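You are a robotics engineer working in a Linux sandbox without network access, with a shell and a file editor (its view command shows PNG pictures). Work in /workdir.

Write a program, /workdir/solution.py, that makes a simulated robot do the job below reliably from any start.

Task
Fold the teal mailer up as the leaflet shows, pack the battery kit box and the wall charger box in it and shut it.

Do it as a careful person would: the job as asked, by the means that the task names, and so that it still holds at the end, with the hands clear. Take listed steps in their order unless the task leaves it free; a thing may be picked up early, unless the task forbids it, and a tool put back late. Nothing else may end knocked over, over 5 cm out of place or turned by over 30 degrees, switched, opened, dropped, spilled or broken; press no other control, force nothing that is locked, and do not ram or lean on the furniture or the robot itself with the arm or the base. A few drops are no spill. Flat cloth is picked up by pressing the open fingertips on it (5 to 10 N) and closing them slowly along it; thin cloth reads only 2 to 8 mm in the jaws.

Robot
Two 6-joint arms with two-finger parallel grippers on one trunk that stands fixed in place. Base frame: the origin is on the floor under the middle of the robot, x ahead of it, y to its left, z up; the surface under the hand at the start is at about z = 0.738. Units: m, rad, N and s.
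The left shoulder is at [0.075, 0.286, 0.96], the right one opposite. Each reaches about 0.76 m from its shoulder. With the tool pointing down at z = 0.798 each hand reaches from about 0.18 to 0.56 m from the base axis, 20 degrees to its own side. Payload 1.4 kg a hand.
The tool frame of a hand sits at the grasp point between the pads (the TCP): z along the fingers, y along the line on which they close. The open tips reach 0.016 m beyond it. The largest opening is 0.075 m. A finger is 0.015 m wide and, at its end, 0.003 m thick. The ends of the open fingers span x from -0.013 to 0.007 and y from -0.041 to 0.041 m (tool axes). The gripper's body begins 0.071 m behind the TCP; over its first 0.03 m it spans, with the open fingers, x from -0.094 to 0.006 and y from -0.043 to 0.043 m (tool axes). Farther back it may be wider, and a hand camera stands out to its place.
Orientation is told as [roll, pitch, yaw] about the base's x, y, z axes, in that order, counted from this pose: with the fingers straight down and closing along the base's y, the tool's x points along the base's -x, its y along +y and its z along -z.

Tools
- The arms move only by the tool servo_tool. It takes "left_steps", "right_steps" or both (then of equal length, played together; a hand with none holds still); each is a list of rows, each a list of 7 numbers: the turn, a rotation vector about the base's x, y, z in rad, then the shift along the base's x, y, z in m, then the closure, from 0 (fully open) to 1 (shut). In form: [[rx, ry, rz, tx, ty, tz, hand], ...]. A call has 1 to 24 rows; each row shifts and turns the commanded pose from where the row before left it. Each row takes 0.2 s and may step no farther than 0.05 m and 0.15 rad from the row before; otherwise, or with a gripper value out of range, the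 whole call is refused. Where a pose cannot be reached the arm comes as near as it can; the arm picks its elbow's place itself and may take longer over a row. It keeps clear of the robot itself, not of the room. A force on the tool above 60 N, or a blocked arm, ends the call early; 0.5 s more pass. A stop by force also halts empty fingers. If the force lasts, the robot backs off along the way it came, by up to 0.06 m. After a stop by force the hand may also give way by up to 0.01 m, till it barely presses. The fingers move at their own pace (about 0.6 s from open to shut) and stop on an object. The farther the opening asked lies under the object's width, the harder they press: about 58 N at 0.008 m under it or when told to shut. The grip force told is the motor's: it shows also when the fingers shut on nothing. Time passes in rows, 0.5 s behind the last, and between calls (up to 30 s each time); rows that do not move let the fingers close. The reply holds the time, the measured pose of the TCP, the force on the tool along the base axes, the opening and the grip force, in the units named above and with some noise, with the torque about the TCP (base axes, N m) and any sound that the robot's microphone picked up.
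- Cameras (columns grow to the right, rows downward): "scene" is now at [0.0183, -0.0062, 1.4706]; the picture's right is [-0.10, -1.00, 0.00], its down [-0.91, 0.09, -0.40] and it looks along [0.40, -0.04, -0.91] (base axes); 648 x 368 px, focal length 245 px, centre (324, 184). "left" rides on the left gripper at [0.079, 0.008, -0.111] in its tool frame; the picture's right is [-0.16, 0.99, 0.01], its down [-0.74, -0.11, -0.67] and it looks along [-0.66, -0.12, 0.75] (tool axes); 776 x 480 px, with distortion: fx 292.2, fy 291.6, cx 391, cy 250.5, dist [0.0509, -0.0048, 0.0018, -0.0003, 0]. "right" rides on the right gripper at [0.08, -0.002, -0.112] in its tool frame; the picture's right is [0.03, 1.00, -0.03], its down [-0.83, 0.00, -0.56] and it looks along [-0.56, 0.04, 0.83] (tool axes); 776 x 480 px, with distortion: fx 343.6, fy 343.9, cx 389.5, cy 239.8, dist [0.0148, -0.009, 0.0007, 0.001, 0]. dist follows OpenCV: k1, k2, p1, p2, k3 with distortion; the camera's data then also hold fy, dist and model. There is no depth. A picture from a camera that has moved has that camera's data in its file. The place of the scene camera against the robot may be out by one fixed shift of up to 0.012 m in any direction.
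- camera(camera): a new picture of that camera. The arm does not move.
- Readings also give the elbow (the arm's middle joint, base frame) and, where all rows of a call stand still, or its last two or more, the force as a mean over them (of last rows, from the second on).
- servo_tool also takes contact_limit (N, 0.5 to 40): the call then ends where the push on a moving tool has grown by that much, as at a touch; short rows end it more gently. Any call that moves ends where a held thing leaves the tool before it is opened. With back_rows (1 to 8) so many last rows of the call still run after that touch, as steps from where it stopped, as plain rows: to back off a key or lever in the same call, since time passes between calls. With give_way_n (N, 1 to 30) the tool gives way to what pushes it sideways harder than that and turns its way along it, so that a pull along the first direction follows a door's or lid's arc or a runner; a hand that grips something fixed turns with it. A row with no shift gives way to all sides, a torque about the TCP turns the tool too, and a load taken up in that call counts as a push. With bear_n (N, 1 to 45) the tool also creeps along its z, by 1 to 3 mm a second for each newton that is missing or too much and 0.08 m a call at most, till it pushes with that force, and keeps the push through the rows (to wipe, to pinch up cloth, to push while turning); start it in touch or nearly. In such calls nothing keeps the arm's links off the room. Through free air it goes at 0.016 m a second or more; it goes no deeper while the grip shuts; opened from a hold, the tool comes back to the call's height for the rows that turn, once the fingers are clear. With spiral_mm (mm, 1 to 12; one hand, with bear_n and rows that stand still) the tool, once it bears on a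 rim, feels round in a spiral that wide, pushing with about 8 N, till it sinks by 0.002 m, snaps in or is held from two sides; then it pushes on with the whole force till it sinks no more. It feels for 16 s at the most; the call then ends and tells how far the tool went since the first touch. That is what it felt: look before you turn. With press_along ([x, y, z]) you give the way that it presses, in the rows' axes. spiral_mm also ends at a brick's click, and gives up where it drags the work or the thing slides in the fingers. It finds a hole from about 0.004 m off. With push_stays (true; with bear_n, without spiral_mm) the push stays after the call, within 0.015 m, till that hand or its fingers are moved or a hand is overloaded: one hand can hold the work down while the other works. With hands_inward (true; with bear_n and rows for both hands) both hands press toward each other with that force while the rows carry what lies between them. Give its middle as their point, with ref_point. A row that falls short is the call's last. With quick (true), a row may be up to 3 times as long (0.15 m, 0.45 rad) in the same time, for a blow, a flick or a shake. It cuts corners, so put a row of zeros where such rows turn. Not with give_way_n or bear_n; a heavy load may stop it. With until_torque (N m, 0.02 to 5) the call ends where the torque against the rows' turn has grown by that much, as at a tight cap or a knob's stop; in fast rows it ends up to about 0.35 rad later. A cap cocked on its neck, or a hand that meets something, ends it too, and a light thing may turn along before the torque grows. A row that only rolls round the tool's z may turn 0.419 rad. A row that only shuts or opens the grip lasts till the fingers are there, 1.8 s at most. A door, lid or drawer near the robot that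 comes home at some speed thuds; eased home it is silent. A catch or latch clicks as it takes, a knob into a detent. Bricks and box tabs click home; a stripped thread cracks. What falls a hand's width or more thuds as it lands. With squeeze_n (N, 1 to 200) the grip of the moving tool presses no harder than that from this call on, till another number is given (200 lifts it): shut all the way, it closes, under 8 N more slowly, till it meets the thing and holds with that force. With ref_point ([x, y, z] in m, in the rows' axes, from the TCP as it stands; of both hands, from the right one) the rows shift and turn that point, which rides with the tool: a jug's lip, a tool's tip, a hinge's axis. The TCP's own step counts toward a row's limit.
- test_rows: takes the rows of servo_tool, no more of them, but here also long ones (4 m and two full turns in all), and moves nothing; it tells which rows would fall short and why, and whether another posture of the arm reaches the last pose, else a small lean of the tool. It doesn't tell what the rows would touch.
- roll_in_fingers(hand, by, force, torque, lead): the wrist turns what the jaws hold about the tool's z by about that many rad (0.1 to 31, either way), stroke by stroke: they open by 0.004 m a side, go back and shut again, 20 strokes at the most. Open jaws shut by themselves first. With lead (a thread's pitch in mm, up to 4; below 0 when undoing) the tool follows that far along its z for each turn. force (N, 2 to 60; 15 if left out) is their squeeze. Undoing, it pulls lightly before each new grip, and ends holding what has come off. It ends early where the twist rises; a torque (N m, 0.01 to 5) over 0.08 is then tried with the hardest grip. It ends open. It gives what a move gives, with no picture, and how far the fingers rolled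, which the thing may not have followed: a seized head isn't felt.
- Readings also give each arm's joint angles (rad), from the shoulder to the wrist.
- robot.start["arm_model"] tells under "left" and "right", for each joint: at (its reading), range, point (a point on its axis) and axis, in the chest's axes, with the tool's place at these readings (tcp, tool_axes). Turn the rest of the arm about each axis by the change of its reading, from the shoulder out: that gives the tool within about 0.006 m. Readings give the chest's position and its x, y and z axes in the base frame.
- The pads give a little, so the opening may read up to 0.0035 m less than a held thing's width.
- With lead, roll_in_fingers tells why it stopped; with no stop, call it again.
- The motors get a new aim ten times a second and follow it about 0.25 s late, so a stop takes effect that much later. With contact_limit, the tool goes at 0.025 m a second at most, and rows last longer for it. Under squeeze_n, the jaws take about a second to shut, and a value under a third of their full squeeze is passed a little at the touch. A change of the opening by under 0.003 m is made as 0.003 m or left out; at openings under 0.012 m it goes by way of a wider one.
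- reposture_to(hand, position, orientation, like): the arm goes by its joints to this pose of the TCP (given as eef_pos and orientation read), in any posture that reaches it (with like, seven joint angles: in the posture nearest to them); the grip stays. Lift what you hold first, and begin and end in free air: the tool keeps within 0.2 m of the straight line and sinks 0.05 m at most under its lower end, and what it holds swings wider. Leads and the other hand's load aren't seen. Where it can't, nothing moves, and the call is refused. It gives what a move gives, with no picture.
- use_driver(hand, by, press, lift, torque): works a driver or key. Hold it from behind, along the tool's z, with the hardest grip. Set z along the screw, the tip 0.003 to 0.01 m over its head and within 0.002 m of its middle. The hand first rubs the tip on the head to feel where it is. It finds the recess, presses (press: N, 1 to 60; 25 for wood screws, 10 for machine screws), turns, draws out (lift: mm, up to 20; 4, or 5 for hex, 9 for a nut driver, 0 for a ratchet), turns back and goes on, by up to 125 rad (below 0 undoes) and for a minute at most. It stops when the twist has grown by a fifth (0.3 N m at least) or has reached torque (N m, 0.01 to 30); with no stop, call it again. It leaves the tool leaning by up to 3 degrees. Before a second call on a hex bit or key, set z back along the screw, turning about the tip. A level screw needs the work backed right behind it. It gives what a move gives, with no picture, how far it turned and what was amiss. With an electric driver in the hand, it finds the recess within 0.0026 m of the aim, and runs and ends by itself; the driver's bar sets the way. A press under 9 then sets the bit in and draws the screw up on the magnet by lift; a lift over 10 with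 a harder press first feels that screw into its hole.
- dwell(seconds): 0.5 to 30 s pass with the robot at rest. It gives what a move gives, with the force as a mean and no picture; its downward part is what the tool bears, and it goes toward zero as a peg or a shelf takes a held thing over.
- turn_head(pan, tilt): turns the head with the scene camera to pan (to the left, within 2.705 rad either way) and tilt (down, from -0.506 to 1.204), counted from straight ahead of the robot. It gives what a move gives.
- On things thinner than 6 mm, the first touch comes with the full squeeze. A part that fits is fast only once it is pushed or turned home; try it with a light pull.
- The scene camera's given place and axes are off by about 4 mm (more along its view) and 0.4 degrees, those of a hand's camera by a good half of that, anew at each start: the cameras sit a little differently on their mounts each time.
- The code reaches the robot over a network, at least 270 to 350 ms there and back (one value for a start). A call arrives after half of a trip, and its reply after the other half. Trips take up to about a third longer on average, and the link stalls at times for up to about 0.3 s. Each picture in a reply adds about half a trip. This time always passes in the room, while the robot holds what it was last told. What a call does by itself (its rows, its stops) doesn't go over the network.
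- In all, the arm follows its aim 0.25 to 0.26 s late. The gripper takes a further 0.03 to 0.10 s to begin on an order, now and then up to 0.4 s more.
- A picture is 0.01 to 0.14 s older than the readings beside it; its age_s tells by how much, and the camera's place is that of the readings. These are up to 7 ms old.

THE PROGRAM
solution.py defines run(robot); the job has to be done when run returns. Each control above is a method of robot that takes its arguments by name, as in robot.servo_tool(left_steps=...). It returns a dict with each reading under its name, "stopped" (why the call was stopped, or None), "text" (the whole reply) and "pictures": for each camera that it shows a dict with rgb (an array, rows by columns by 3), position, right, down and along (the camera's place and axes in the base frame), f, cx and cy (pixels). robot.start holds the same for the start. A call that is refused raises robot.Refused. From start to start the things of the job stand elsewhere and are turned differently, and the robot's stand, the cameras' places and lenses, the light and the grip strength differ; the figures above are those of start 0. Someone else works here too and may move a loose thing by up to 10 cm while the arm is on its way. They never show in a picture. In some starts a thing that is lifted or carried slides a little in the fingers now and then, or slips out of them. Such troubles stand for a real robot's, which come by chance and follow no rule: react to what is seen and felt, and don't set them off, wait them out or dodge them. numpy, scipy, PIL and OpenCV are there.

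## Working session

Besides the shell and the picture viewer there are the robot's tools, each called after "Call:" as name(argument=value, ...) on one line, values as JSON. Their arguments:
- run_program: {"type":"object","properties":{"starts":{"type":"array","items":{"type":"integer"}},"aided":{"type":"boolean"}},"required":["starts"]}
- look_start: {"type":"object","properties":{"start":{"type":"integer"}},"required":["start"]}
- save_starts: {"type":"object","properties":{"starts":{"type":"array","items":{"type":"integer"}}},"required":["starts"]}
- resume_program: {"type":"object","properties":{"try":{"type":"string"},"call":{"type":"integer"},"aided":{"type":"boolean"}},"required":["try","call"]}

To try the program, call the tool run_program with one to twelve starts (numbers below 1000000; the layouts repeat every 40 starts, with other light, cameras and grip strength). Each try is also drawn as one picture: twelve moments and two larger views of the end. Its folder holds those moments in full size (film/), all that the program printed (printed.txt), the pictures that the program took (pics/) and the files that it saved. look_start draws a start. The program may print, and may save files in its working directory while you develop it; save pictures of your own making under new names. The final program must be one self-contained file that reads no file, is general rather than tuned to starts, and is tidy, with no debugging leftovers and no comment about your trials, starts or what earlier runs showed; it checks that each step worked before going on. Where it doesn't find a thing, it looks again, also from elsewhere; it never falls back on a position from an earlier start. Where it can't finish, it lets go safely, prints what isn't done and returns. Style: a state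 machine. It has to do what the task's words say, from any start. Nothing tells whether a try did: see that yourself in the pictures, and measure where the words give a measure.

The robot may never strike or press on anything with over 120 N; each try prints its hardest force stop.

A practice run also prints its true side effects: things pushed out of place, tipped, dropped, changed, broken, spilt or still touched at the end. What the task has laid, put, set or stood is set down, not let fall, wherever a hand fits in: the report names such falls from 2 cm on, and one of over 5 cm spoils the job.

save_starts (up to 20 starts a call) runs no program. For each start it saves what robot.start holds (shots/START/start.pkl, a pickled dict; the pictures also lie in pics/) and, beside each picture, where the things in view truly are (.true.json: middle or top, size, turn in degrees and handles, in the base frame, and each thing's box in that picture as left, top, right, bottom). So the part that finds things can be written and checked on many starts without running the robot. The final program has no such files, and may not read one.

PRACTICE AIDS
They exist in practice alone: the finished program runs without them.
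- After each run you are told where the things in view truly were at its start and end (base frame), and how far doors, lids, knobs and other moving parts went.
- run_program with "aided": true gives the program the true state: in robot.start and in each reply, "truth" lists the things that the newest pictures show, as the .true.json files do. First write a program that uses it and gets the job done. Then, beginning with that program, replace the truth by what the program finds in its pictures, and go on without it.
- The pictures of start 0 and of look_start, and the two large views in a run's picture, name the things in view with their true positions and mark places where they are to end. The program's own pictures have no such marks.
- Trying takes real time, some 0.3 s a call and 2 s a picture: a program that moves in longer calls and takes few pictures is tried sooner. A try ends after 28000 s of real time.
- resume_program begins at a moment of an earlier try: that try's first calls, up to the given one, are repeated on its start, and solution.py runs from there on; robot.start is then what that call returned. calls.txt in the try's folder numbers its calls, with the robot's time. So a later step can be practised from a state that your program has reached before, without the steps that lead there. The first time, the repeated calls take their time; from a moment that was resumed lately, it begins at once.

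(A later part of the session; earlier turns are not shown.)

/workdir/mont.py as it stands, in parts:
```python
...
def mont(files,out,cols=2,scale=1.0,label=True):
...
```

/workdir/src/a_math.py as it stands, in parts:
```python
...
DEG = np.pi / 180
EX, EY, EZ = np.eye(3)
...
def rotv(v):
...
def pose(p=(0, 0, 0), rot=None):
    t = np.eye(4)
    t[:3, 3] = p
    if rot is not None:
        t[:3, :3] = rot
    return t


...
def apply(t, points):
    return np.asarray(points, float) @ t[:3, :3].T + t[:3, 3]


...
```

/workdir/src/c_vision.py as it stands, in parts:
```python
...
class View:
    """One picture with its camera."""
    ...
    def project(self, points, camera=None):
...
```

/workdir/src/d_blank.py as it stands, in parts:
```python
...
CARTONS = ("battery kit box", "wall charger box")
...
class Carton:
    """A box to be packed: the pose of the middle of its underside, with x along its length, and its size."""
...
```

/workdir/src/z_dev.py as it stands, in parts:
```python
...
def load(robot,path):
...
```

```bash
cd /workdir && cat src/m_job.py src/z_dev.py; cat exp/e13.py exp/e22.py exp/e24.py exp/e25.py exp/e26.py; cat dry.py lib.py tune.py ed.py
```

```text
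# ---------------------------------------------------------------- the job

TABLE_ABOUT = 0.738


class Job:
    def __init__(self, robot):
        self.rig = Rig(robot)
        self.arms = self.rig.arms
        self.planner = Planner(self.arms)
        self.box = None
        self.mailer = None

    def plan(self, motions):
        """Fit the motions to the room; where that is tight, try from other figures too."""
        best = self.planner.fit(motions)
        for _ in range(3):
            if best[1] > 0.004:
                best = min(best, self.planner.fit(motions, 0.6), key=lambda fit: fit[1])
        tell(best)
        if best[1] > 0.012:
            raise Trouble("there is no room for a motion")
        return best[0]

    def travel(self, goals, openings):
        """Bring the arms to these joint angles and openings, one after the other."""
        def go(hand, q):
            arm = self.arms[hand]
            room = self.planner.lacks(self.planner.bodies(hand, arm.goal_q, openings[hand]), self.mailer).max() < 0.002
            for opening in [openings[hand]] * int(room) + [arm.opening]:
                route = self.planner.route(hand, q, opening, self.mailer)
                if route:
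                    self.rig.open_to(hand, opening)
                    self.rig.swing({hand: route})
                    self.rig.open_to(hand, openings[hand])
                    return True
            return False

        waiting = [hand for hand, q in goals.items() if not go(hand, q)]
        if waiting and (waiting[1:] or len(goals) == 1) and not np.any(self.arms[OTHER[waiting[0]]].push):
            openings.setdefault(OTHER[waiting[0]], 0.0)
            go(OTHER[waiting[0]], self.arms[OTHER[waiting[0]]].rest)
        if not all(go(hand, goals[hand]) for hand in waiting):
            raise Trouble("an arm finds no free way")

    def approach(self, paths):
        self.travel({path.hand: path.joints[0] for path in paths}, {path.hand: path.stops[0].opening for path in paths})

    def follow(self, path, first=1, last=None, holder=None):
        """Go along a part of a path; the holding hand braces against the push."""
        stops = path.stops[first:last]
        cuts = [0] + [k + 1 for k, stop in enumerate(stops[:-1]) if stop.exact or stop.tell] + [len(stops)]
        for a, b in zip(cuts, cuts[1:]):
            moves = {path.hand: stops[a:b]}
            if holder:
                held = holder.stops[-1]
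                moves[holder.hand] = [replace(held, force=held.force - np.multiply(stop.force, [0.5, 0.5, 0]))
                                      for stop in stops[a:b]]
            self.rig.move(moves)
            if stops[b - 1].exact and np.any(stops[b - 1].force):
                self.rig.press_on(path.hand)
            elif stops[b - 1].exact:
                self.rig.settle([path.hand])
            if stops[b - 1].tell: show(self, "at", [path.hand])

    def fold(self, hand, motion, hold):
        work, holder = self.plan({hand: motion, OTHER[hand]: hold})
        self.approach([holder, work])
        self.follow(holder)
        self.follow(work, holder=holder)
        self.let_go(holder)
        return sync(self, work.stops[-1].mailer)

    def move_carton(self, hand, carton, goal, height):
        rig, arm = self.rig, self.arms[hand]
        path, = self.plan({hand: partial(shift_carton, self.mailer, carton, goal, height)})
        over, _, around, above, there = path.stops
        self.approach([path])
        self.follow(path, last=3)
        rig.open_to(hand, 0, squeeze_n=12)
        show(self, "grip %.1f" % rig.robot.last.get(hand + "_finger_force", 0), [hand])
        del self.planner.things[carton.name]
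        arm.cargo = replace(carton, place=inv(around.pose) @ carton.place)
        rig.move({hand: [replace(over, opening=0)]})
        self.travel({hand: path.joints[3]}, {hand: 0})
        rig.settle([hand])
        rig.move({hand: [there.shifted(0.012 * EZ, opening=0)]})
        rig.settle([hand])
        rig.move({hand: [there.shifted(-0.001 * EZ, opening=0, speed=0.03)]})
        show(self, "down %.1f" % rig.robot.last.get(hand + "_finger_force", 0), [hand])
        rig.open_to(hand, there.opening, squeeze_n=200)
        arm.cargo = None
        self.planner.things[carton.name] = replace(carton, place=goal)
        rig.move({hand: [above]})

    def let_go(self, holder):
        self.rig.move({holder.hand: holder.stops[-2::-1]})

    def find_blank(self):
        """Find the flat blank from the head; the level that it lies on tells how the head's camera sits."""
        rig = self.rig
        for pan in (0.1, 0.5, -0.3):
            rig.call("turn_head", pan=pan, tilt=1.05)
            view = rig.look("scene")
            view.cov = np.diag(np.repeat([0.002, 0.007], 3) ** 2)
            guess = search_mailer(view, Mailer(pose([0.4, 0.1, TABLE_ABOUT])))
            seen = Sighting([view], guess, spread(0.01, 0.05, 0.1, 0.01))
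            seen = Sighting([view], seen.mailer.lying(), spread(0.005, 0.02, 0.1, 0.01))
            print("blank", seen.share(), seen.counts, seen.mailer.place[:3, 3] * 1000)
            if seen.share() > 0.55:
                rig.scene_fix = inv(view.pose) @ seen.cameras[0]
                self.mailer = Mailer(seen.mailer.lying().place)
                self.planner.table = self.mailer.place[2, 3] - HALF_CARD
                self.box = self.mailer.place
                return
        raise Trouble("the flat mailer is not to be seen")

    def survey_poses(self, hand):
        """Joint angles from which the hand's camera sees much of the blank, spread over the working space."""
        arm, side, out = self.arms[hand], SIDE[hand], []
        for x, y, z, turn, tilt, roll in ((-0.02, 0.06, 0.19, 0, -5, 0), (-0.10, 0.20, 0.09, 30, 15, 15), (0.10, 0.20, 0.10, -50, 20, -10),
                                          (0.14, 0.03, 0.12, -20, 0, 20), (0.04, -0.08, 0.10, 60, 0, -20), (-0.10, -0.06, 0.09, 20, 15, 0), (-0.06, 0.08, 0.08, -70, -10, 0)):
            for shrink in (0, 0.04, 0.08, 0.12, 0.16, 0.2):
                p = apply(self.box, [x, side * y, z])
                away = p[:2] - arm.points[0, :2]
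                p[:2] -= unit(away) * shrink * np.sign(np.linalg.norm(away) - 0.35)
                p[0] = max(p[0], 0.28)
                bearing = np.arctan2(away[1], away[0])
                target = pose(p, attitude(bearing / DEG + side * turn, tilt + 100 * shrink, side * roll))
                q, miss = arm.solve(target, np.array([-side * bearing, 0.5, 1.5, 1.0, 1.57, 0]))
                if miss < 1e-3 and q[2] > 0.6 and arm.chain(q)[1][3:, 0].min() > 0.22:
                    out.append(q)
                    break
        return out

    def calibrate(self):
        rig = self.rig
        for hand in HANDS:
            arm = self.arms[hand]
            arm.opening = 0.0
            for q in self.survey_poses(hand):
                rig.swing({hand: [q]})
                view = rig.look(hand)
                seen = Sighting([view], self.mailer, spread(1e-5, 1e-5, 0.01, 1e-5, 1e-5))
                if seen.counts[0] > 50 and seen.share() > 0.55:
                    cov = seen.cov[-6:, -6:] + np.diag(np.repeat([0.0005, 0.0015], 3) ** 2)
                    arm.sightings.append((arm.q, arm.way, arm.load(arm.q), seen.cameras[0], np.linalg.inv(np.linalg.cholesky(cov))))
                    fit = arm.calibrate()
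                print('%d/%.2f' % (seen.counts[0], seen.share()), end=' ')
            print(np.round(fit, 1))
            rig.swing({hand: [self.arms[hand].rest]})

import pickle, time, os, traceback
np.set_printoptions(precision=1, suppress=True, linewidth=200)
SHORT={'front wall':'F','back wall':'B','lid':'lid','tuck flap':'tuck'}
for _s in ('left','right'):
    for _a,_b in (('front ear','FE'),('back ear','BE'),('outer wall','O'),('wall top','T'),('inner wall','I'),('lid wing','W')): SHORT[_s+' '+_a]=_s[0]+_b
class Spy:
    def __init__(s, robot, n=0):
        s.r=robot; s.n=n; s.start=robot.start; s.Refused=robot.Refused; s.truth={}; s.log=[]; s.note(robot.start); s.last=robot.start
    def note(s, r):
        s.fresh=set()
        for t in r.get('truth') or []: s.truth[t['name']]=t; s.fresh.add(t['name']); t['n']=s.n
    def __getattr__(s, name):
        f=getattr(s.r,name)
        def g(**k):
            s.n+=1; r=f(**k); s.note(r); s.last=r
            for l in r['text'].split('\n'):
                if not any(l.startswith(p) for p in ('left_','right_','time_s','chest','head pan','left joints','right joints','taken')): print('   [%d] %s'%(s.n,l))
            return r
        return g
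    def angles(s):
        o=[]; told=s.__dict__.setdefault('told',{})
        for a,b in SHORT.items():
            if 'teal mailer '+a in s.fresh and abs((v:=s.truth['teal mailer '+a]['now'])-told.get(b,0))>1.5: told[b]=v; o.append('%s=%.0f'%(b,v))
        return ' '.join(o)
    def box(s):
        t=s.truth.get('teal mailer'); return '' if t is None else '%s %s t%s'%(t['centre'],t['yaw'],t['tilt'])
def save(job,name):
    r=job.rig.robot; job.rig.robot=None
    st=dict(job=dict(job.__dict__),rig=dict(job.rig.__dict__),arms={h:dict(a.__dict__) for h,a in job.arms.items()},n=r.n)
    st['things']={n:(c.name,c.place,c.size) for n,c in job.planner.things.items()};st['job'].pop('planner');m=st['job'].pop('mailer');st['m']=(m.place,m.angles)
    del st['job']['rig'],st['job']['arms'],st['rig']['arms']
    pickle.dump(st,open('ck_%s.pkl'%name,'wb')); job.rig.robot=r; print('CHECKPOINT',name,r.n)
def load(robot,path):
    st=pickle.load(open(path if path[0]=='/' else '/workdir/'+path,'rb'))
    class R0: start=pickle.load(open('/workdir/shots/0/start.pkl','rb'))
    job=Job(R0); job.__dict__.update(st['job']); job.rig.__dict__.update(st['rig'])
    for h,d in st['arms'].items(): job.arms[h].__dict__.update(d)
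    job.mailer=Mailer(*st['m']) if 'm' in st else Mailer(job.box); job.planner.table=job.box[2,3]-HALF_CARD
    for a in job.arms.values():
        if 'grip' in a.__dict__: a.opening=75*(1-a.__dict__.pop('grip'))
    job.planner.things=st.get('things',{}) and {n:Carton(*c) for n,c in st['things'].items()}
    job.rig.robot=Spy(robot,st['n']) if robot else None
    if 'job' in getattr(robot,'__dict__',{}): robot.job=job
    return job
def show(job,tag,hands=HANDS):
    s=job.rig.robot; o='%d %s'%(s.n,tag)
    for h in hands:
        a=job.arms[h]; B=inv(job.box)
        f=lambda v:','.join('%.1f'%x for x in v)
        o+=' |%s %s e%s F%s'%(h[0],f((B@a.tip)[:3,3]*1000),f(B[:3,:3]@gap(a.goal,a.tip)[0]*1000),','.join('%.0f'%x for x in B[:3,:3]@a.force))+(' w%.1f g%.0f'%(a.width*1000,s.last.get(h+'_finger_force',-1)) if a.width>0 else '')
    b=s.box(); print(o,'|',s.angles(),b if b!=getattr(job,'_lb',None) else ''); job._lb=b
def P(job,x,y,z,heading,tilt=0,roll=0): return job.box@pose(np.array([x,y,z])*MM,attitude(heading,tilt,roll))
def F(job,*f): return job.box[:3,:3]@np.array(f,float)
def joints(job,h):
    a=job.arms[h];r=job.rig.robot.last
    print('    dq',(a.q-a.aim_q+(a.lag_terms(a.q)*a.lag)[:,:2].sum(1))*1000,'tau',np.round(a.jacobian(a.q)[1].T@np.r_[r[h+'_force'],r[h+'_moment']],2).tolist())
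TRUE={n:'teal mailer '+{'front':'front wall','back':'back wall','flap':'tuck flap'}.get(n,n.replace('wing','lid wing').replace('outer','outer wall').replace('inner','inner wall').replace('top','wall top')) for n in PANELS if n!='base'}
def true_mailer(S):
    m=Mailer(np.eye(4),{n:S.truth[t]['now'] for n,t in TRUE.items() if t in S.truth})
    A,B=[],[]
    for n,c in (('base',(0,0)),('front',(-101,0)),('back',(101,0)),('lid',(200.5,0)),('left outer',(0,142.9)),('right outer',(0,-142.9)),('left top',(0,180.8)),('right top',(0,-180.8))):
        t=TRUE.get(n,'-')
        if t in S.fresh and (n!='lid' or TRUE['back'] in S.fresh) and ('top' not in n or TRUE[n.replace('top','outer')] in S.fresh): A.append(m.point(n,*c)); B.append(S.truth[t]['centre'])
    if 'teal mailer' in S.fresh:
        t=S.truth['teal mailer']; A.append(np.zeros(3)); B.append(t['centre'])
        if len(A)<3: return Mailer(pose(t['centre'],rotv((t['yaw']+90)*DEG*EZ)@rotv(t['tilt']*DEG*EY)),m.angles)
    if len(A)<3: return None
    A,B=np.array(A),np.array(B); a,b=A-A.mean(0),B-B.mean(0)
    R=Rotation.align_vectors(np.vstack([b,[0,0,0.01]]),np.vstack([a,[0,0,0.01]]))[0].as_matrix()
    if R[2,2]>np.cos(2*DEG): R=rotv(np.arctan2(cross(a,b)[:,2].sum(),(a*b)[:,:2].sum())*EZ)
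    return Mailer(pose(B.mean(0)-R@A.mean(0),R),m.angles)
def sync(job,predicted=None):
    S=job.rig.robot; fresh=set(); pics=[]
    for c in ('left','right','scene'):
        v=job.rig.look(c); fresh|=S.fresh; pics.append((c,S.last['pictures'][c],v.pose))
    S.fresh=fresh
    m=true_mailer(job.rig.robot)
    if m is None:
        print('no truth',job.rig.robot.fresh); job.mailer=predicted or job.mailer
    else:
        if not hasattr(job,'off'): job.off=job.box@inv(m.place)
        p=job.off@m.place
        if p[2,2]>0.9999: p[2,3]=job.box[2,3]; job.box=p
        job.mailer=Mailer(p,(predicted or job.mailer).angles|{n:a for n,a in m.angles.items() if TRUE[n] in job.rig.robot.fresh})
        from scipy.optimize import least_squares
        hid=[n for n in ('front','back','lid','left outer','right outer') if TRUE[n] not in fresh]
        cen=lambda n:(PANELS[n].corners.min(0)+PANELS[n].corners.max(0))[:2]/2/MM
        if hid:
            x0=np.array([job.mailer.angles[n] for n in hid])
            def f(x):
                k=job.mailer.bent(dict(zip(hid,x))); return np.r_[np.ravel([k.point(n,*cen(n))-apply(job.off,S.truth[TRUE[n]]['centre']) for n in TRUE if TRUE[n] in fresh])/MM,(x-x0)/100]
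            x=least_squares(f,x0).x; job.mailer=job.mailer.bent(dict(zip(hid,x))); print('inferred',*['%s=%.0f'%(n,v) for n,v,v0 in zip(hid,x,x0) if abs(v-v0)>1.5],end=' ')
        pickle.dump(dict(pics=pics,place=p,angles=job.mailer.angles,fresh=[n for n in TRUE if TRUE[n] in fresh],balls=[a.balls(a.q,a.opening) for a in job.arms.values()],truth={n:S.truth[n] for n in fresh},off=job.off),open('sight_%03d.pkl'%S.n,'wb'))
        print('sync',np.round(p[:3,3]*1000),'hd %.1f tilt %.1f'%(job.mailer.heading/DEG,np.arccos(min(1,p[2,2]))/DEG),job.rig.robot.angles())
    return job.mailer
def tell(best):
    w=best[0][0]
    print("plan", *["%s%s%s"%(p.hand[0], str(np.round(p.values).astype(int).tolist()).replace(' ',''), " ".join("%s%d@%d" % (n, l.max() / MM, l.argmax()) for n, l in zip("RMTDO", p.lacks.T) if l.max() > 0.002)) for p in best[0]], 'B%d@%d'%(w.between.max()/MM,w.between.argmax()),'c%.1f'%w.cost)
def adopt(job,n):
    job.rig.robot.n=n
    for h,a in job.arms.items():
        a.take(job.rig.robot.start); a.push=np.zeros(3); a.trim[:]=0; a.goal_q=a.q; a.opening=round(a.width/MM); a.aim=a.row_to(a.q)[0]; job.rig.fix_aim(h)
def go(job,h,tag,x,y,z,hd,t,roll,op=0,f=(0,0,0),side='left',speed=0.08,**o):
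    S=job.rig.robot
    job.rig.move({h:[Stop(P(job,x,y,z,hd,t,roll),op,F(job,*f),pause=2,speed=speed)]},**o)
    if tag: show(job,tag+str([S.truth.get(TRUE[side+' '+n],{}).get('now') for n in ('outer','top','inner')]).replace(' ',''),[h])
def true_carton(job,name):
    t=job.rig.robot.truth[name]; p=job.off@pose(t['centre'],rotv(wrap(t['yaw'],180)*DEG*EZ)); p[2,3]-=t['size'][2]/2
    return Carton(name,p,np.array(t['size']))
def run(robot):
    job=load(robot,'/workdir/runs/011_start35/ck_cal.pkl'); rig=job.rig
    m=sync(job)
    w,h=job.plan({'right':partial(tip_base,m),'left':partial(hold_down,m,'back',((95,8),(45,40)),((45,50),(15,25),(0,0)),opening=60,force=22)})
    job.approach([h,w]); job.follow(h); w.stops[10].tell=True; job.follow(w,holder=h)
    m=sync(job,w.stops[-1].mailer)
    w,h2=job.plan({'right':partial(raise_front,m),'left':partial(hold_down,m.lying(),'base',((15,20),(30,40)),((90,60),(35,13),(0,20)))})
    job.approach([w]); job.follow(w,1,8)
    job.let_go(h)
    job.approach([h2]); job.follow(h2); show(job,'down',[])
    job.follow(w,8,None,h2); job.let_go(h2)
    m=sync(job,w.stops[-1].mailer).lying(); save(job,'a')
    m=job.fold('right',partial(crease_back,m,100),partial(hold_down,m,'base',((10,20),(0,60)),((60,60),(25,20),(-10,30)))).lying(); save(job,'b')
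    m=job.fold('right',partial(crease_back,m,147),partial(hold_down,m,'left inner',((0,15),(200,10)),((85,30),(35,12),(0,0)),opening=75,force=28)).lying(); save(job,'c')
    m=job.fold('right',partial(crease_front,m,145),partial(hold_down,m,'base',((30,20),(50,50)),((70,60),(35,13),(-10,20)))); save(job,'d')
def run(robot):
    job=load(robot,'/workdir/runs/057_start35/ck_c.pkl'); rig=job.rig; m=job.mailer
    T=job.planner.things
    HB=lambda:partial(hold_down,job.mailer,'base',((-12,25),(35,30)),((45,60),(26,20),(12,30)))
    w,h=job.plan({'right':partial(fold_side,m),'left':HB()})
    job.approach([h,w]); job.follow(h); job.follow(w,1,-6,h)
    arm=job.arms['right']; sq=w.stops[-7]
    for k in range(6):
        if arm.width<0.0105: break
        rig.move({'right':[replace(sq,opening=arm.width/MM+7,pause=1,speed=0.08),replace(sq,speed=0.08)]})
        show(job,'cycle',['right'])
    job.follow(w,-6,None,h); job.let_go(h); m=sync(job,w.stops[-1].mailer); save(job,'a')
    job.travel({'left':job.arms['left'].rest},{'left':0})
    job.move_carton('right',T['wall charger box'],pose([0.31,-0.40,job.planner.table],rotv(50*DEG*EZ)),0.05); m=sync(job); save(job,'b')
def run(robot):
    job=load(robot,'/workdir/runs/061_start35/ck_a.pkl'); rig=job.rig; m=job.mailer
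    ps=job.plan({h:partial(lead_wings,m) for h in HANDS}); job.approach(ps)
    for a,b in ((1,2),(2,5),(5,7),(7,9),(9,11)):
        rig.move({p.hand:p.stops[a:b] for p in ps})
        if a==1: rig.settle(HANDS)
        else: rig.look('scene')
        show(job,'w')
    job.travel({h:job.arms[h].rest for h in HANDS},{h:0 for h in HANDS})
    m=sync(job,ps[0].stops[-1].mailer); save(job,'b')
    p,=job.plan({'right':partial(tuck_flap,m)}); job.approach([p]); job.follow(p); m=sync(job,p.stops[-1].mailer); save(job,'c')
def run(robot):
    job=load(robot,'/workdir/runs/062_start35/ck_b.pkl'); rig=job.rig; m=job.mailer=job.mailer.bent({'back':89.5,'lid':42})
    m=job.fold('right',partial(tuck_flap,m),partial(hold_rim,m)); save(job,'a')
    job.travel({h:job.arms[h].rest for h in HANDS},{h:0 for h in HANDS})
    rig.call('dwell',seconds=20); sync(job)
def run(robot):
    S=Spy(robot); job=Job(S); rig=job.rig
    rig.swing({hand: [job.arms[hand].rest] for hand in HANDS})
    job.find_blank(); m=job.mailer; job.off=job.box@inv(true_mailer(S).place); V=[]
    def snap(c):
        v=rig.look(c); V.append((c,S.last['pictures'][c],v.pose,v.free))
    snap('scene')
    job.calibrate(); save(job,'cal')
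    ps=job.plan({h:partial(look_at,m,m.point('base',30,0,40),400,80) for h in HANDS}); job.approach(ps)
    for c in (*HANDS,'scene'): snap(c)
    for n in CARTONS:
        if n not in S.truth: continue
        ps=job.plan({'right':partial(look_at,m,true_carton(job,n).place[:3,3],280,20)}); job.approach(ps); snap('right')
    pickle.dump(dict(V=V,place=m.place,truth=S.truth,off=job.off),open('data.pkl','wb'))
import sys,io,contextlib
exec(compile(open('solution.py').read(),'solution.py','exec'))
os.chdir('tmp')
class Fake:
    class Refused(Exception): pass
    def __init__(s): s.job=None; s.start=pickle.load(open('/workdir/shots/0/start.pkl','rb')); s.t=0; s.n=0; s.warn={}
    def reply(s):
        r=dict(stopped=None,text='time_s',pictures={})
        for h,a in s.job.arms.items():
            T=a.chain(a.goal_q)[0];r[h+'_eef_pos']=T[:3,3];r[h+'_orientation']=Rotation.from_matrix(T[:3,:3]@TOOL_DOWN).as_euler('xyz')
            r[h+'_joint angles']=np.insert(a.goal_q,2,0);r[h+'_force']=r[h+'_moment']=[0,0,0];r[h+'_width']=a.opening/1000
        return r
    def servo_tool(s,**k):
        for h in HANDS:
            for row in k.get(h+'_steps',[]):
                if np.linalg.norm(row[:3])>0.15 or np.linalg.norm(row[3:6])>0.05: print('!! REFUSED',s.job.rig.robot.n,np.linalg.norm(row[:3]),file=sys.stderr)
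        s.t+=0.9+0.2*len(k.get('left_steps',k.get('right_steps')))
        if s.warn: print('!!',s.job.rig.robot.n,s.warn,file=sys.stderr); s.warn={}
        return s.reply()
    def dwell(s,**k): return s.reply()
    turn_head=reposture_to=dwell
    def camera(s,camera):
        p=dict(s.start['pictures'][camera])
        if camera!='scene':
            a=s.job.arms[camera];T=a.chain(a.q)[0]@a.mount;p.update(position=T[:3,3],right=T[:3,0],down=T[:3,1],along=T[:3,2])
        return dict(text='taken',stopped=None,pictures={camera:p})
fk=Fake();_play=Rig.play;_row=Arm.row_to;Q={h:[] for h in HANDS}
def row(a,q,*x): Q[a.hand].append((q,a.opening));return _row(a,q,*x)
def play(rig,rows,**o):
    for i in range(max(1,*map(len,Q.values()))):
        B={h:a.balls(*(Q[h][i] if i<len(Q[h]) else (a.goal_q,a.opening))) for h,a in rig.arms.items()}
        c={'arms':ball_gap(*B.values())-0.005}
        for h in HANDS: c[h+' deck']=deck_gap(B[h])-0.017;c[h+' table']=(B[h][:,2]-B[h][:,3]).min()-fk.job.box[2,3]+0.009
        for h in HANDS: c[h+' mailer']=fk.job.mailer.gaps(B[h][len(FROM_TIP):]).min()+0.002 if not os.environ.get('NOM') else 1
        for k,v in c.items():
            if v<0: fk.warn[k]=min(fk.warn.get(k,0),round(v*1000))
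    for h in HANDS: Q[h].clear()
    return _play(rig,rows,**o)
Arm.row_to=row;Rig.play=play
out=io.StringIO()
try:
    with contextlib.redirect_stdout(out): run(fk)
finally:
    print('\n'.join([l for l in out.getvalue().split('\n') if 'miss' in l or l.startswith('plan')][:18]));print('dry time',round(fk.t),'calls',fk.job.rig.robot.n)
import glob
for _f in sorted(glob.glob('/workdir/src/[a-z]_*.py')): exec(compile(open(_f).read(),_f,'exec'))
from mont import mont
import sys; sys.path.insert(0,"/workdir")
from lib import *
job=load(None,'runs/011_start35/ck_cal.pkl')
def at(x=0.40,y=0.03,hd=0,**a): return Mailer(pose([x,y,0.747],rotv(hd*DEG*EZ)),{k.replace('_',' '):v for k,v in a.items()})
def tune(motions,n=4,sc=0.7):
    t=time.time(); r=[job.planner.fit(motions,sc*(k>0),15) for k in range(n)]
    tell(r[0]); b=min(r,key=lambda f:f[0][0].cost)
    if b is not r[0]: tell(b)
    return b[0]
def sub(f,a,b,n=1):
    import glob
    f=f if '/' in f else glob.glob('/workdir/src/%s_*.py'%f)[0]
    s=open(f).read(); assert a in s,(f,a); open(f,'w').write(s.replace(a,b) if n==0 else s.replace(a,b,n))
def cut(f,a,b,new=''):
    import glob
    f=f if '/' in f else glob.glob('/workdir/src/%s_*.py'%f)[0]
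    s=open(f).read(); i=s.index(a); j=s.index(b,i+1) if b else len(s); open(f,'w').write(s[:i]+new+s[j:])
```

```bash
cd /workdir && cat mont.py; python3 -c "
from lib import *
ims=[]
for s in (2,5,9,10,15,16,22,23,28,37):
    d=pickle.load(open('runs/064_start%d/data.pkl'%s,'rb'))
    ims.append(np.asarray(d['V'][0][1]['rgb']))
    print(s,[v[0] for v in d['V']])
mont(ims,'tmp/m.png',3,1)
print([ (k,v) for k,v in d['truth'].items() if 'mailer' not in k])
"
```

```text
import sys,cv2,numpy as np
def mont(files,out,cols=2,scale=1.0,label=True):
    ims=[]
    for f in files:
        im=cv2.imread(f) if isinstance(f,str) else f
        if scale!=1: im=cv2.resize(im,None,fx=scale,fy=scale,interpolation=cv2.INTER_AREA if scale<1 else cv2.INTER_CUBIC)
        if label and isinstance(f,str): cv2.putText(im,'/'.join(f.split('/')[-3:])[-40:],(3,12),0,0.4,(0,255,255),1)
        ims.append(im)
    h=max(i.shape[0] for i in ims);w=max(i.shape[1] for i in ims)
    rows=(len(ims)+cols-1)//cols
    M=np.zeros((rows*h,cols*w,3),np.uint8)
    for k,im in enumerate(ims):
        M[k//cols*h:k//cols*h+im.shape[0],k%cols*w:k%cols*w+im.shape[1]]=im
    cv2.imwrite(out,M)
if __name__=='__main__':
    mont(sys.argv[4:],sys.argv[1],int(sys.argv[2]),float(sys.argv[3]))
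2 ['scene', 'left', 'right', 'scene', 'right', 'right']
5 ['scene', 'left', 'right', 'scene', 'right', 'right']
9 ['scene', 'left', 'right', 'scene', 'right', 'right']
10 ['scene', 'left', 'right', 'scene', 'right', 'right']
15 ['scene', 'left', 'right', 'scene', 'right', 'right']
16 ['scene', 'left', 'right', 'scene', 'right', 'right']
22 ['scene', 'left', 'right', 'scene', 'right', 'right']
23 ['scene', 'left', 'right', 'scene', 'right', 'right']
28 ['scene', 'left', 'right', 'scene', 'right', 'right']
37 ['scene', 'left', 'right', 'scene', 'right', 'right']
[('battery kit box', {'name': 'battery kit box', 'centre': [0.652, 0.108, 0.756], 'size': [0.098, 0.049, 0.017], 'yaw': -69.0, 'tilt': 0, 'foot_top_z': [0.747, 0.764], 'n': 44}), ('wall charger box', {'name': 'wall charger box', 'centre': [0.375, -0.105, 0.759], 'size': [0.088, 0.049, 0.025], 'yaw': 154.0, 'tilt': 0, 'foot_top_z': [0.747, 0.772], 'n': 44}), ('lens ring', {'name': 'lens ring', 'centre': [0.563, -0.353, 0.763], 'size': [0.013, 0.013, 0.004], 'yaw': -80.0, 'tilt': 0, 'foot_top_z': [0.761, 0.765], 'n': 19}), ('camera module', {'name': 'camera module', 'centre': [0.542, -0.239, 0.766], 'size': [0.013, 0.013, 0.007], 'yaw': -80.0, 'tilt': 0, 'foot_top_z': [0.762, 0.769], 'n': 44}), ('yellow cloth', {'name': 'yellow cloth', 'centre': [0.289, 0.671, 0.765], 'corners': [[0.366, 0.706, 0.753], [0.207, 0.761, 0.77], [0.207, 0.578, 0.756], [0.354, 0.624, 0.784]], 'top_z': 0.803, 'own_corners': [[0.366, 0.706, 0.753], [0.334, 0.632, 0.75], [0.212, 0.627, 0.748], [0.221, 0.769, 0.75]], 'lies_open': 0.29, 'n': 35}), ('earpiece', {'name': 'earpiece', 'centre': [0.59, -0.23, 0.765], 'size': [0.014, 0.025, 0.006], 'yaw': -80.0, 'tilt': 0, 'foot_top_z': [0.762, 0.768], 'n': 34}), ('logic board', {'name': 'logic board',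 'centre': [0.652, -0.208, 0.765], 'size': [0.024, 0.051, 0.006], 'yaw': -80.0, 'tilt': 0, 'foot_top_z': [0.762, 0.768], 'n': 34}), ('parts carrier', {'name': 'parts carrier', 'centre': [0.617, -0.317, 0.756], 'size': [0.259, 0.171, 0.013], 'yaw': -80.0, 'tilt': 0, 'foot_top_z': [0.749, 0.762], 'n': 34}), ('loudspeaker', {'name': 'loudspeaker', 'centre': [0.62, -0.4, 0.765], 'size': [0.015, 0.021, 0.006], 'yaw': -80.0, 'tilt': 0, 'foot_top_z': [0.762, 0.768], 'n': 35}), ('charging port board', {'name': 'charging port board', 'centre': [0.661, -0.26, 0.765], 'size': [0.013, 0.055, 0.006], 'yaw': -80.0, 'tilt': 0, 'foot_top_z': [0.762, 0.768], 'n': 34}), ('phone battery pack', {'name': 'phone battery pack', 'centre': [0.673, -0.325, 0.765], 'size': [0.047, 0.052, 0.007], 'yaw': -80.0, 'tilt': 0, 'foot_top_z': [0.762, 0.769], 'n': 34}), ('white tray', {'name': 'white tray', 'centre': [0.553, 0.71, 0.761], 'size': [0.202, 0.202, 0.027], 'yaw': -127.0, 'tilt': 0, 'foot_top_z': [0.747, 0.774], 'n': 35})]
```

View /workdir/tmp/m.png

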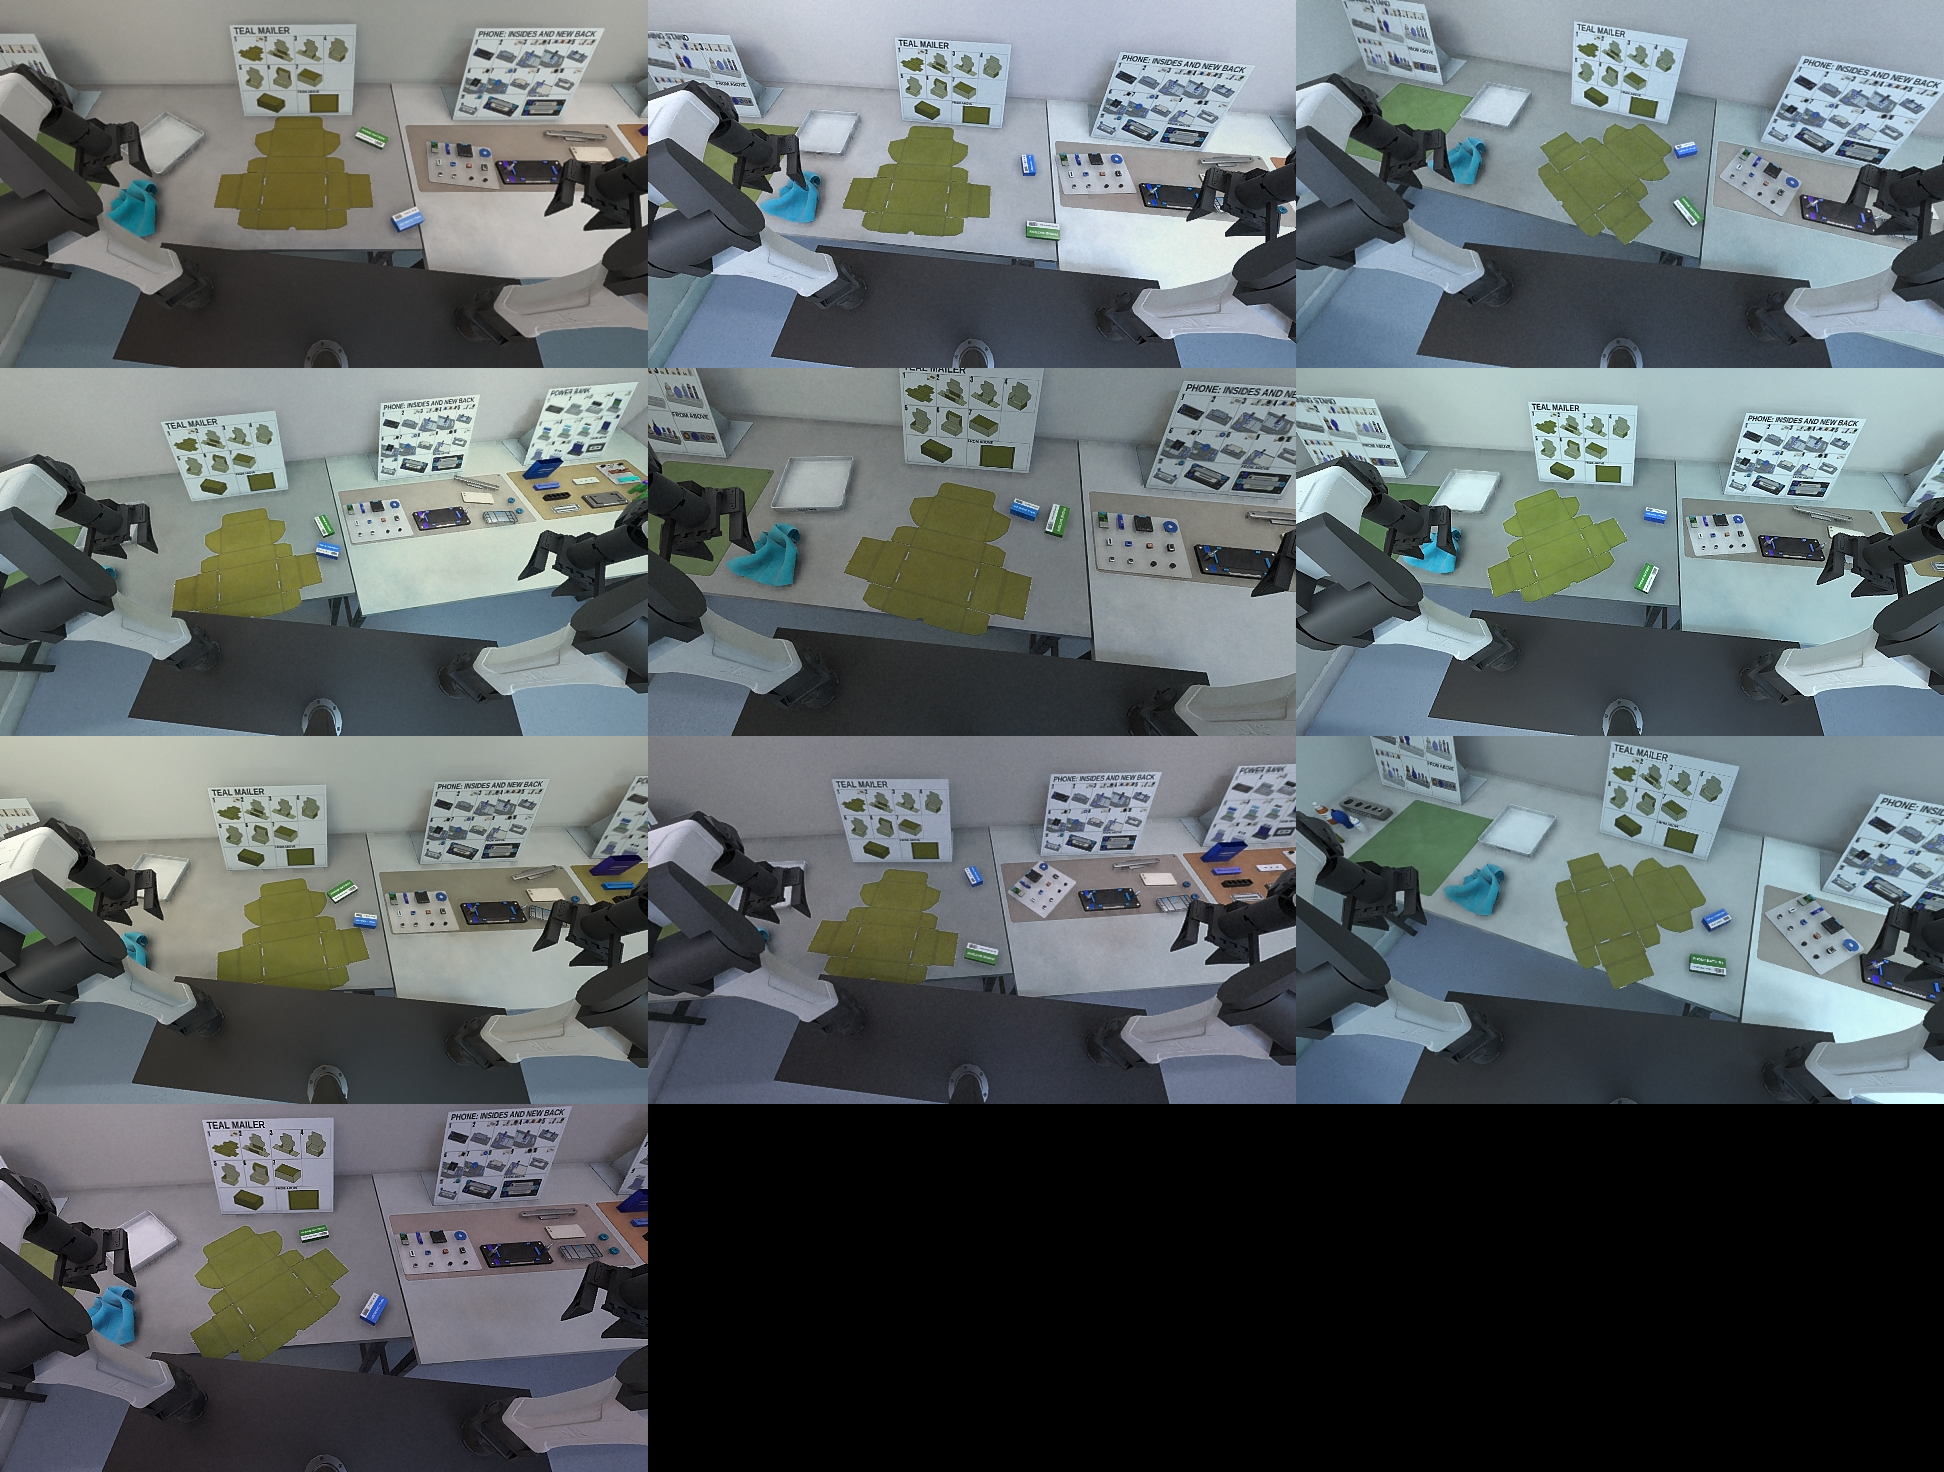

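```bash
cd /workdir && cat > tmp/cd.py <<'E'
from lib import *
def views(s):
    d=pickle.load(open('/workdir/runs/064_start%d/data.pkl'%s,'rb')); V=[]
    for c,p,T,free in d['V']:
        v=View(c,p); v.pose=T; v.free=free; V.append(v)
    C={}
    for n in CARTONS:
        t=d['truth'][n]; p=d['off']@pose(t['centre'],rotv(t['yaw']*DEG*EZ)); p[2,3]-=t['size'][2]/2; C[n]=Carton(n,p,np.array(t['size']))
    return d,V,C
ST=(2,5,9,10,15,16,22,23,28,37)
def crop(v,cs,R=70,z=2):
    c=cs[0]; uv=v.project(c.place[:3,3]); im=cv2.getRectSubPix(v.rgb,(2*R,2*R),(float(uv[0]),float(uv[1]))); im=cv2.resize(im,None,fx=z,fy=z,interpolation=cv2.INTER_CUBIC)[...,::-1].copy()
    for c,col in zip(cs,((255,0,255),(0,0,255))):
        for k in (0,1):
            P=(v.project(apply(c.place,np.array([[-.5,-.5,k],[.5,-.5,k],[.5,.5,k],[-.5,.5,k]])*c.size))-uv+R)*z-0.5
            for p in P: cv2.circle(im,tuple(int(x*16) for x in p),24,col,-1,cv2.LINE_AA,4)
    return im
E
python3 -c "
exec(open('tmp/cd.py').read())
ims=[]
for s in ST:
    d,V,C=views(s)
    for k,n in enumerate(CARTONS):
        ims.append(crop(V[4+k],[C[n]],80,1.5)); ims.append(crop(V[0],[C[n]],30,4))
mont(ims,'tmp/m.png',8,1)
"
```

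```text
(no output)
```

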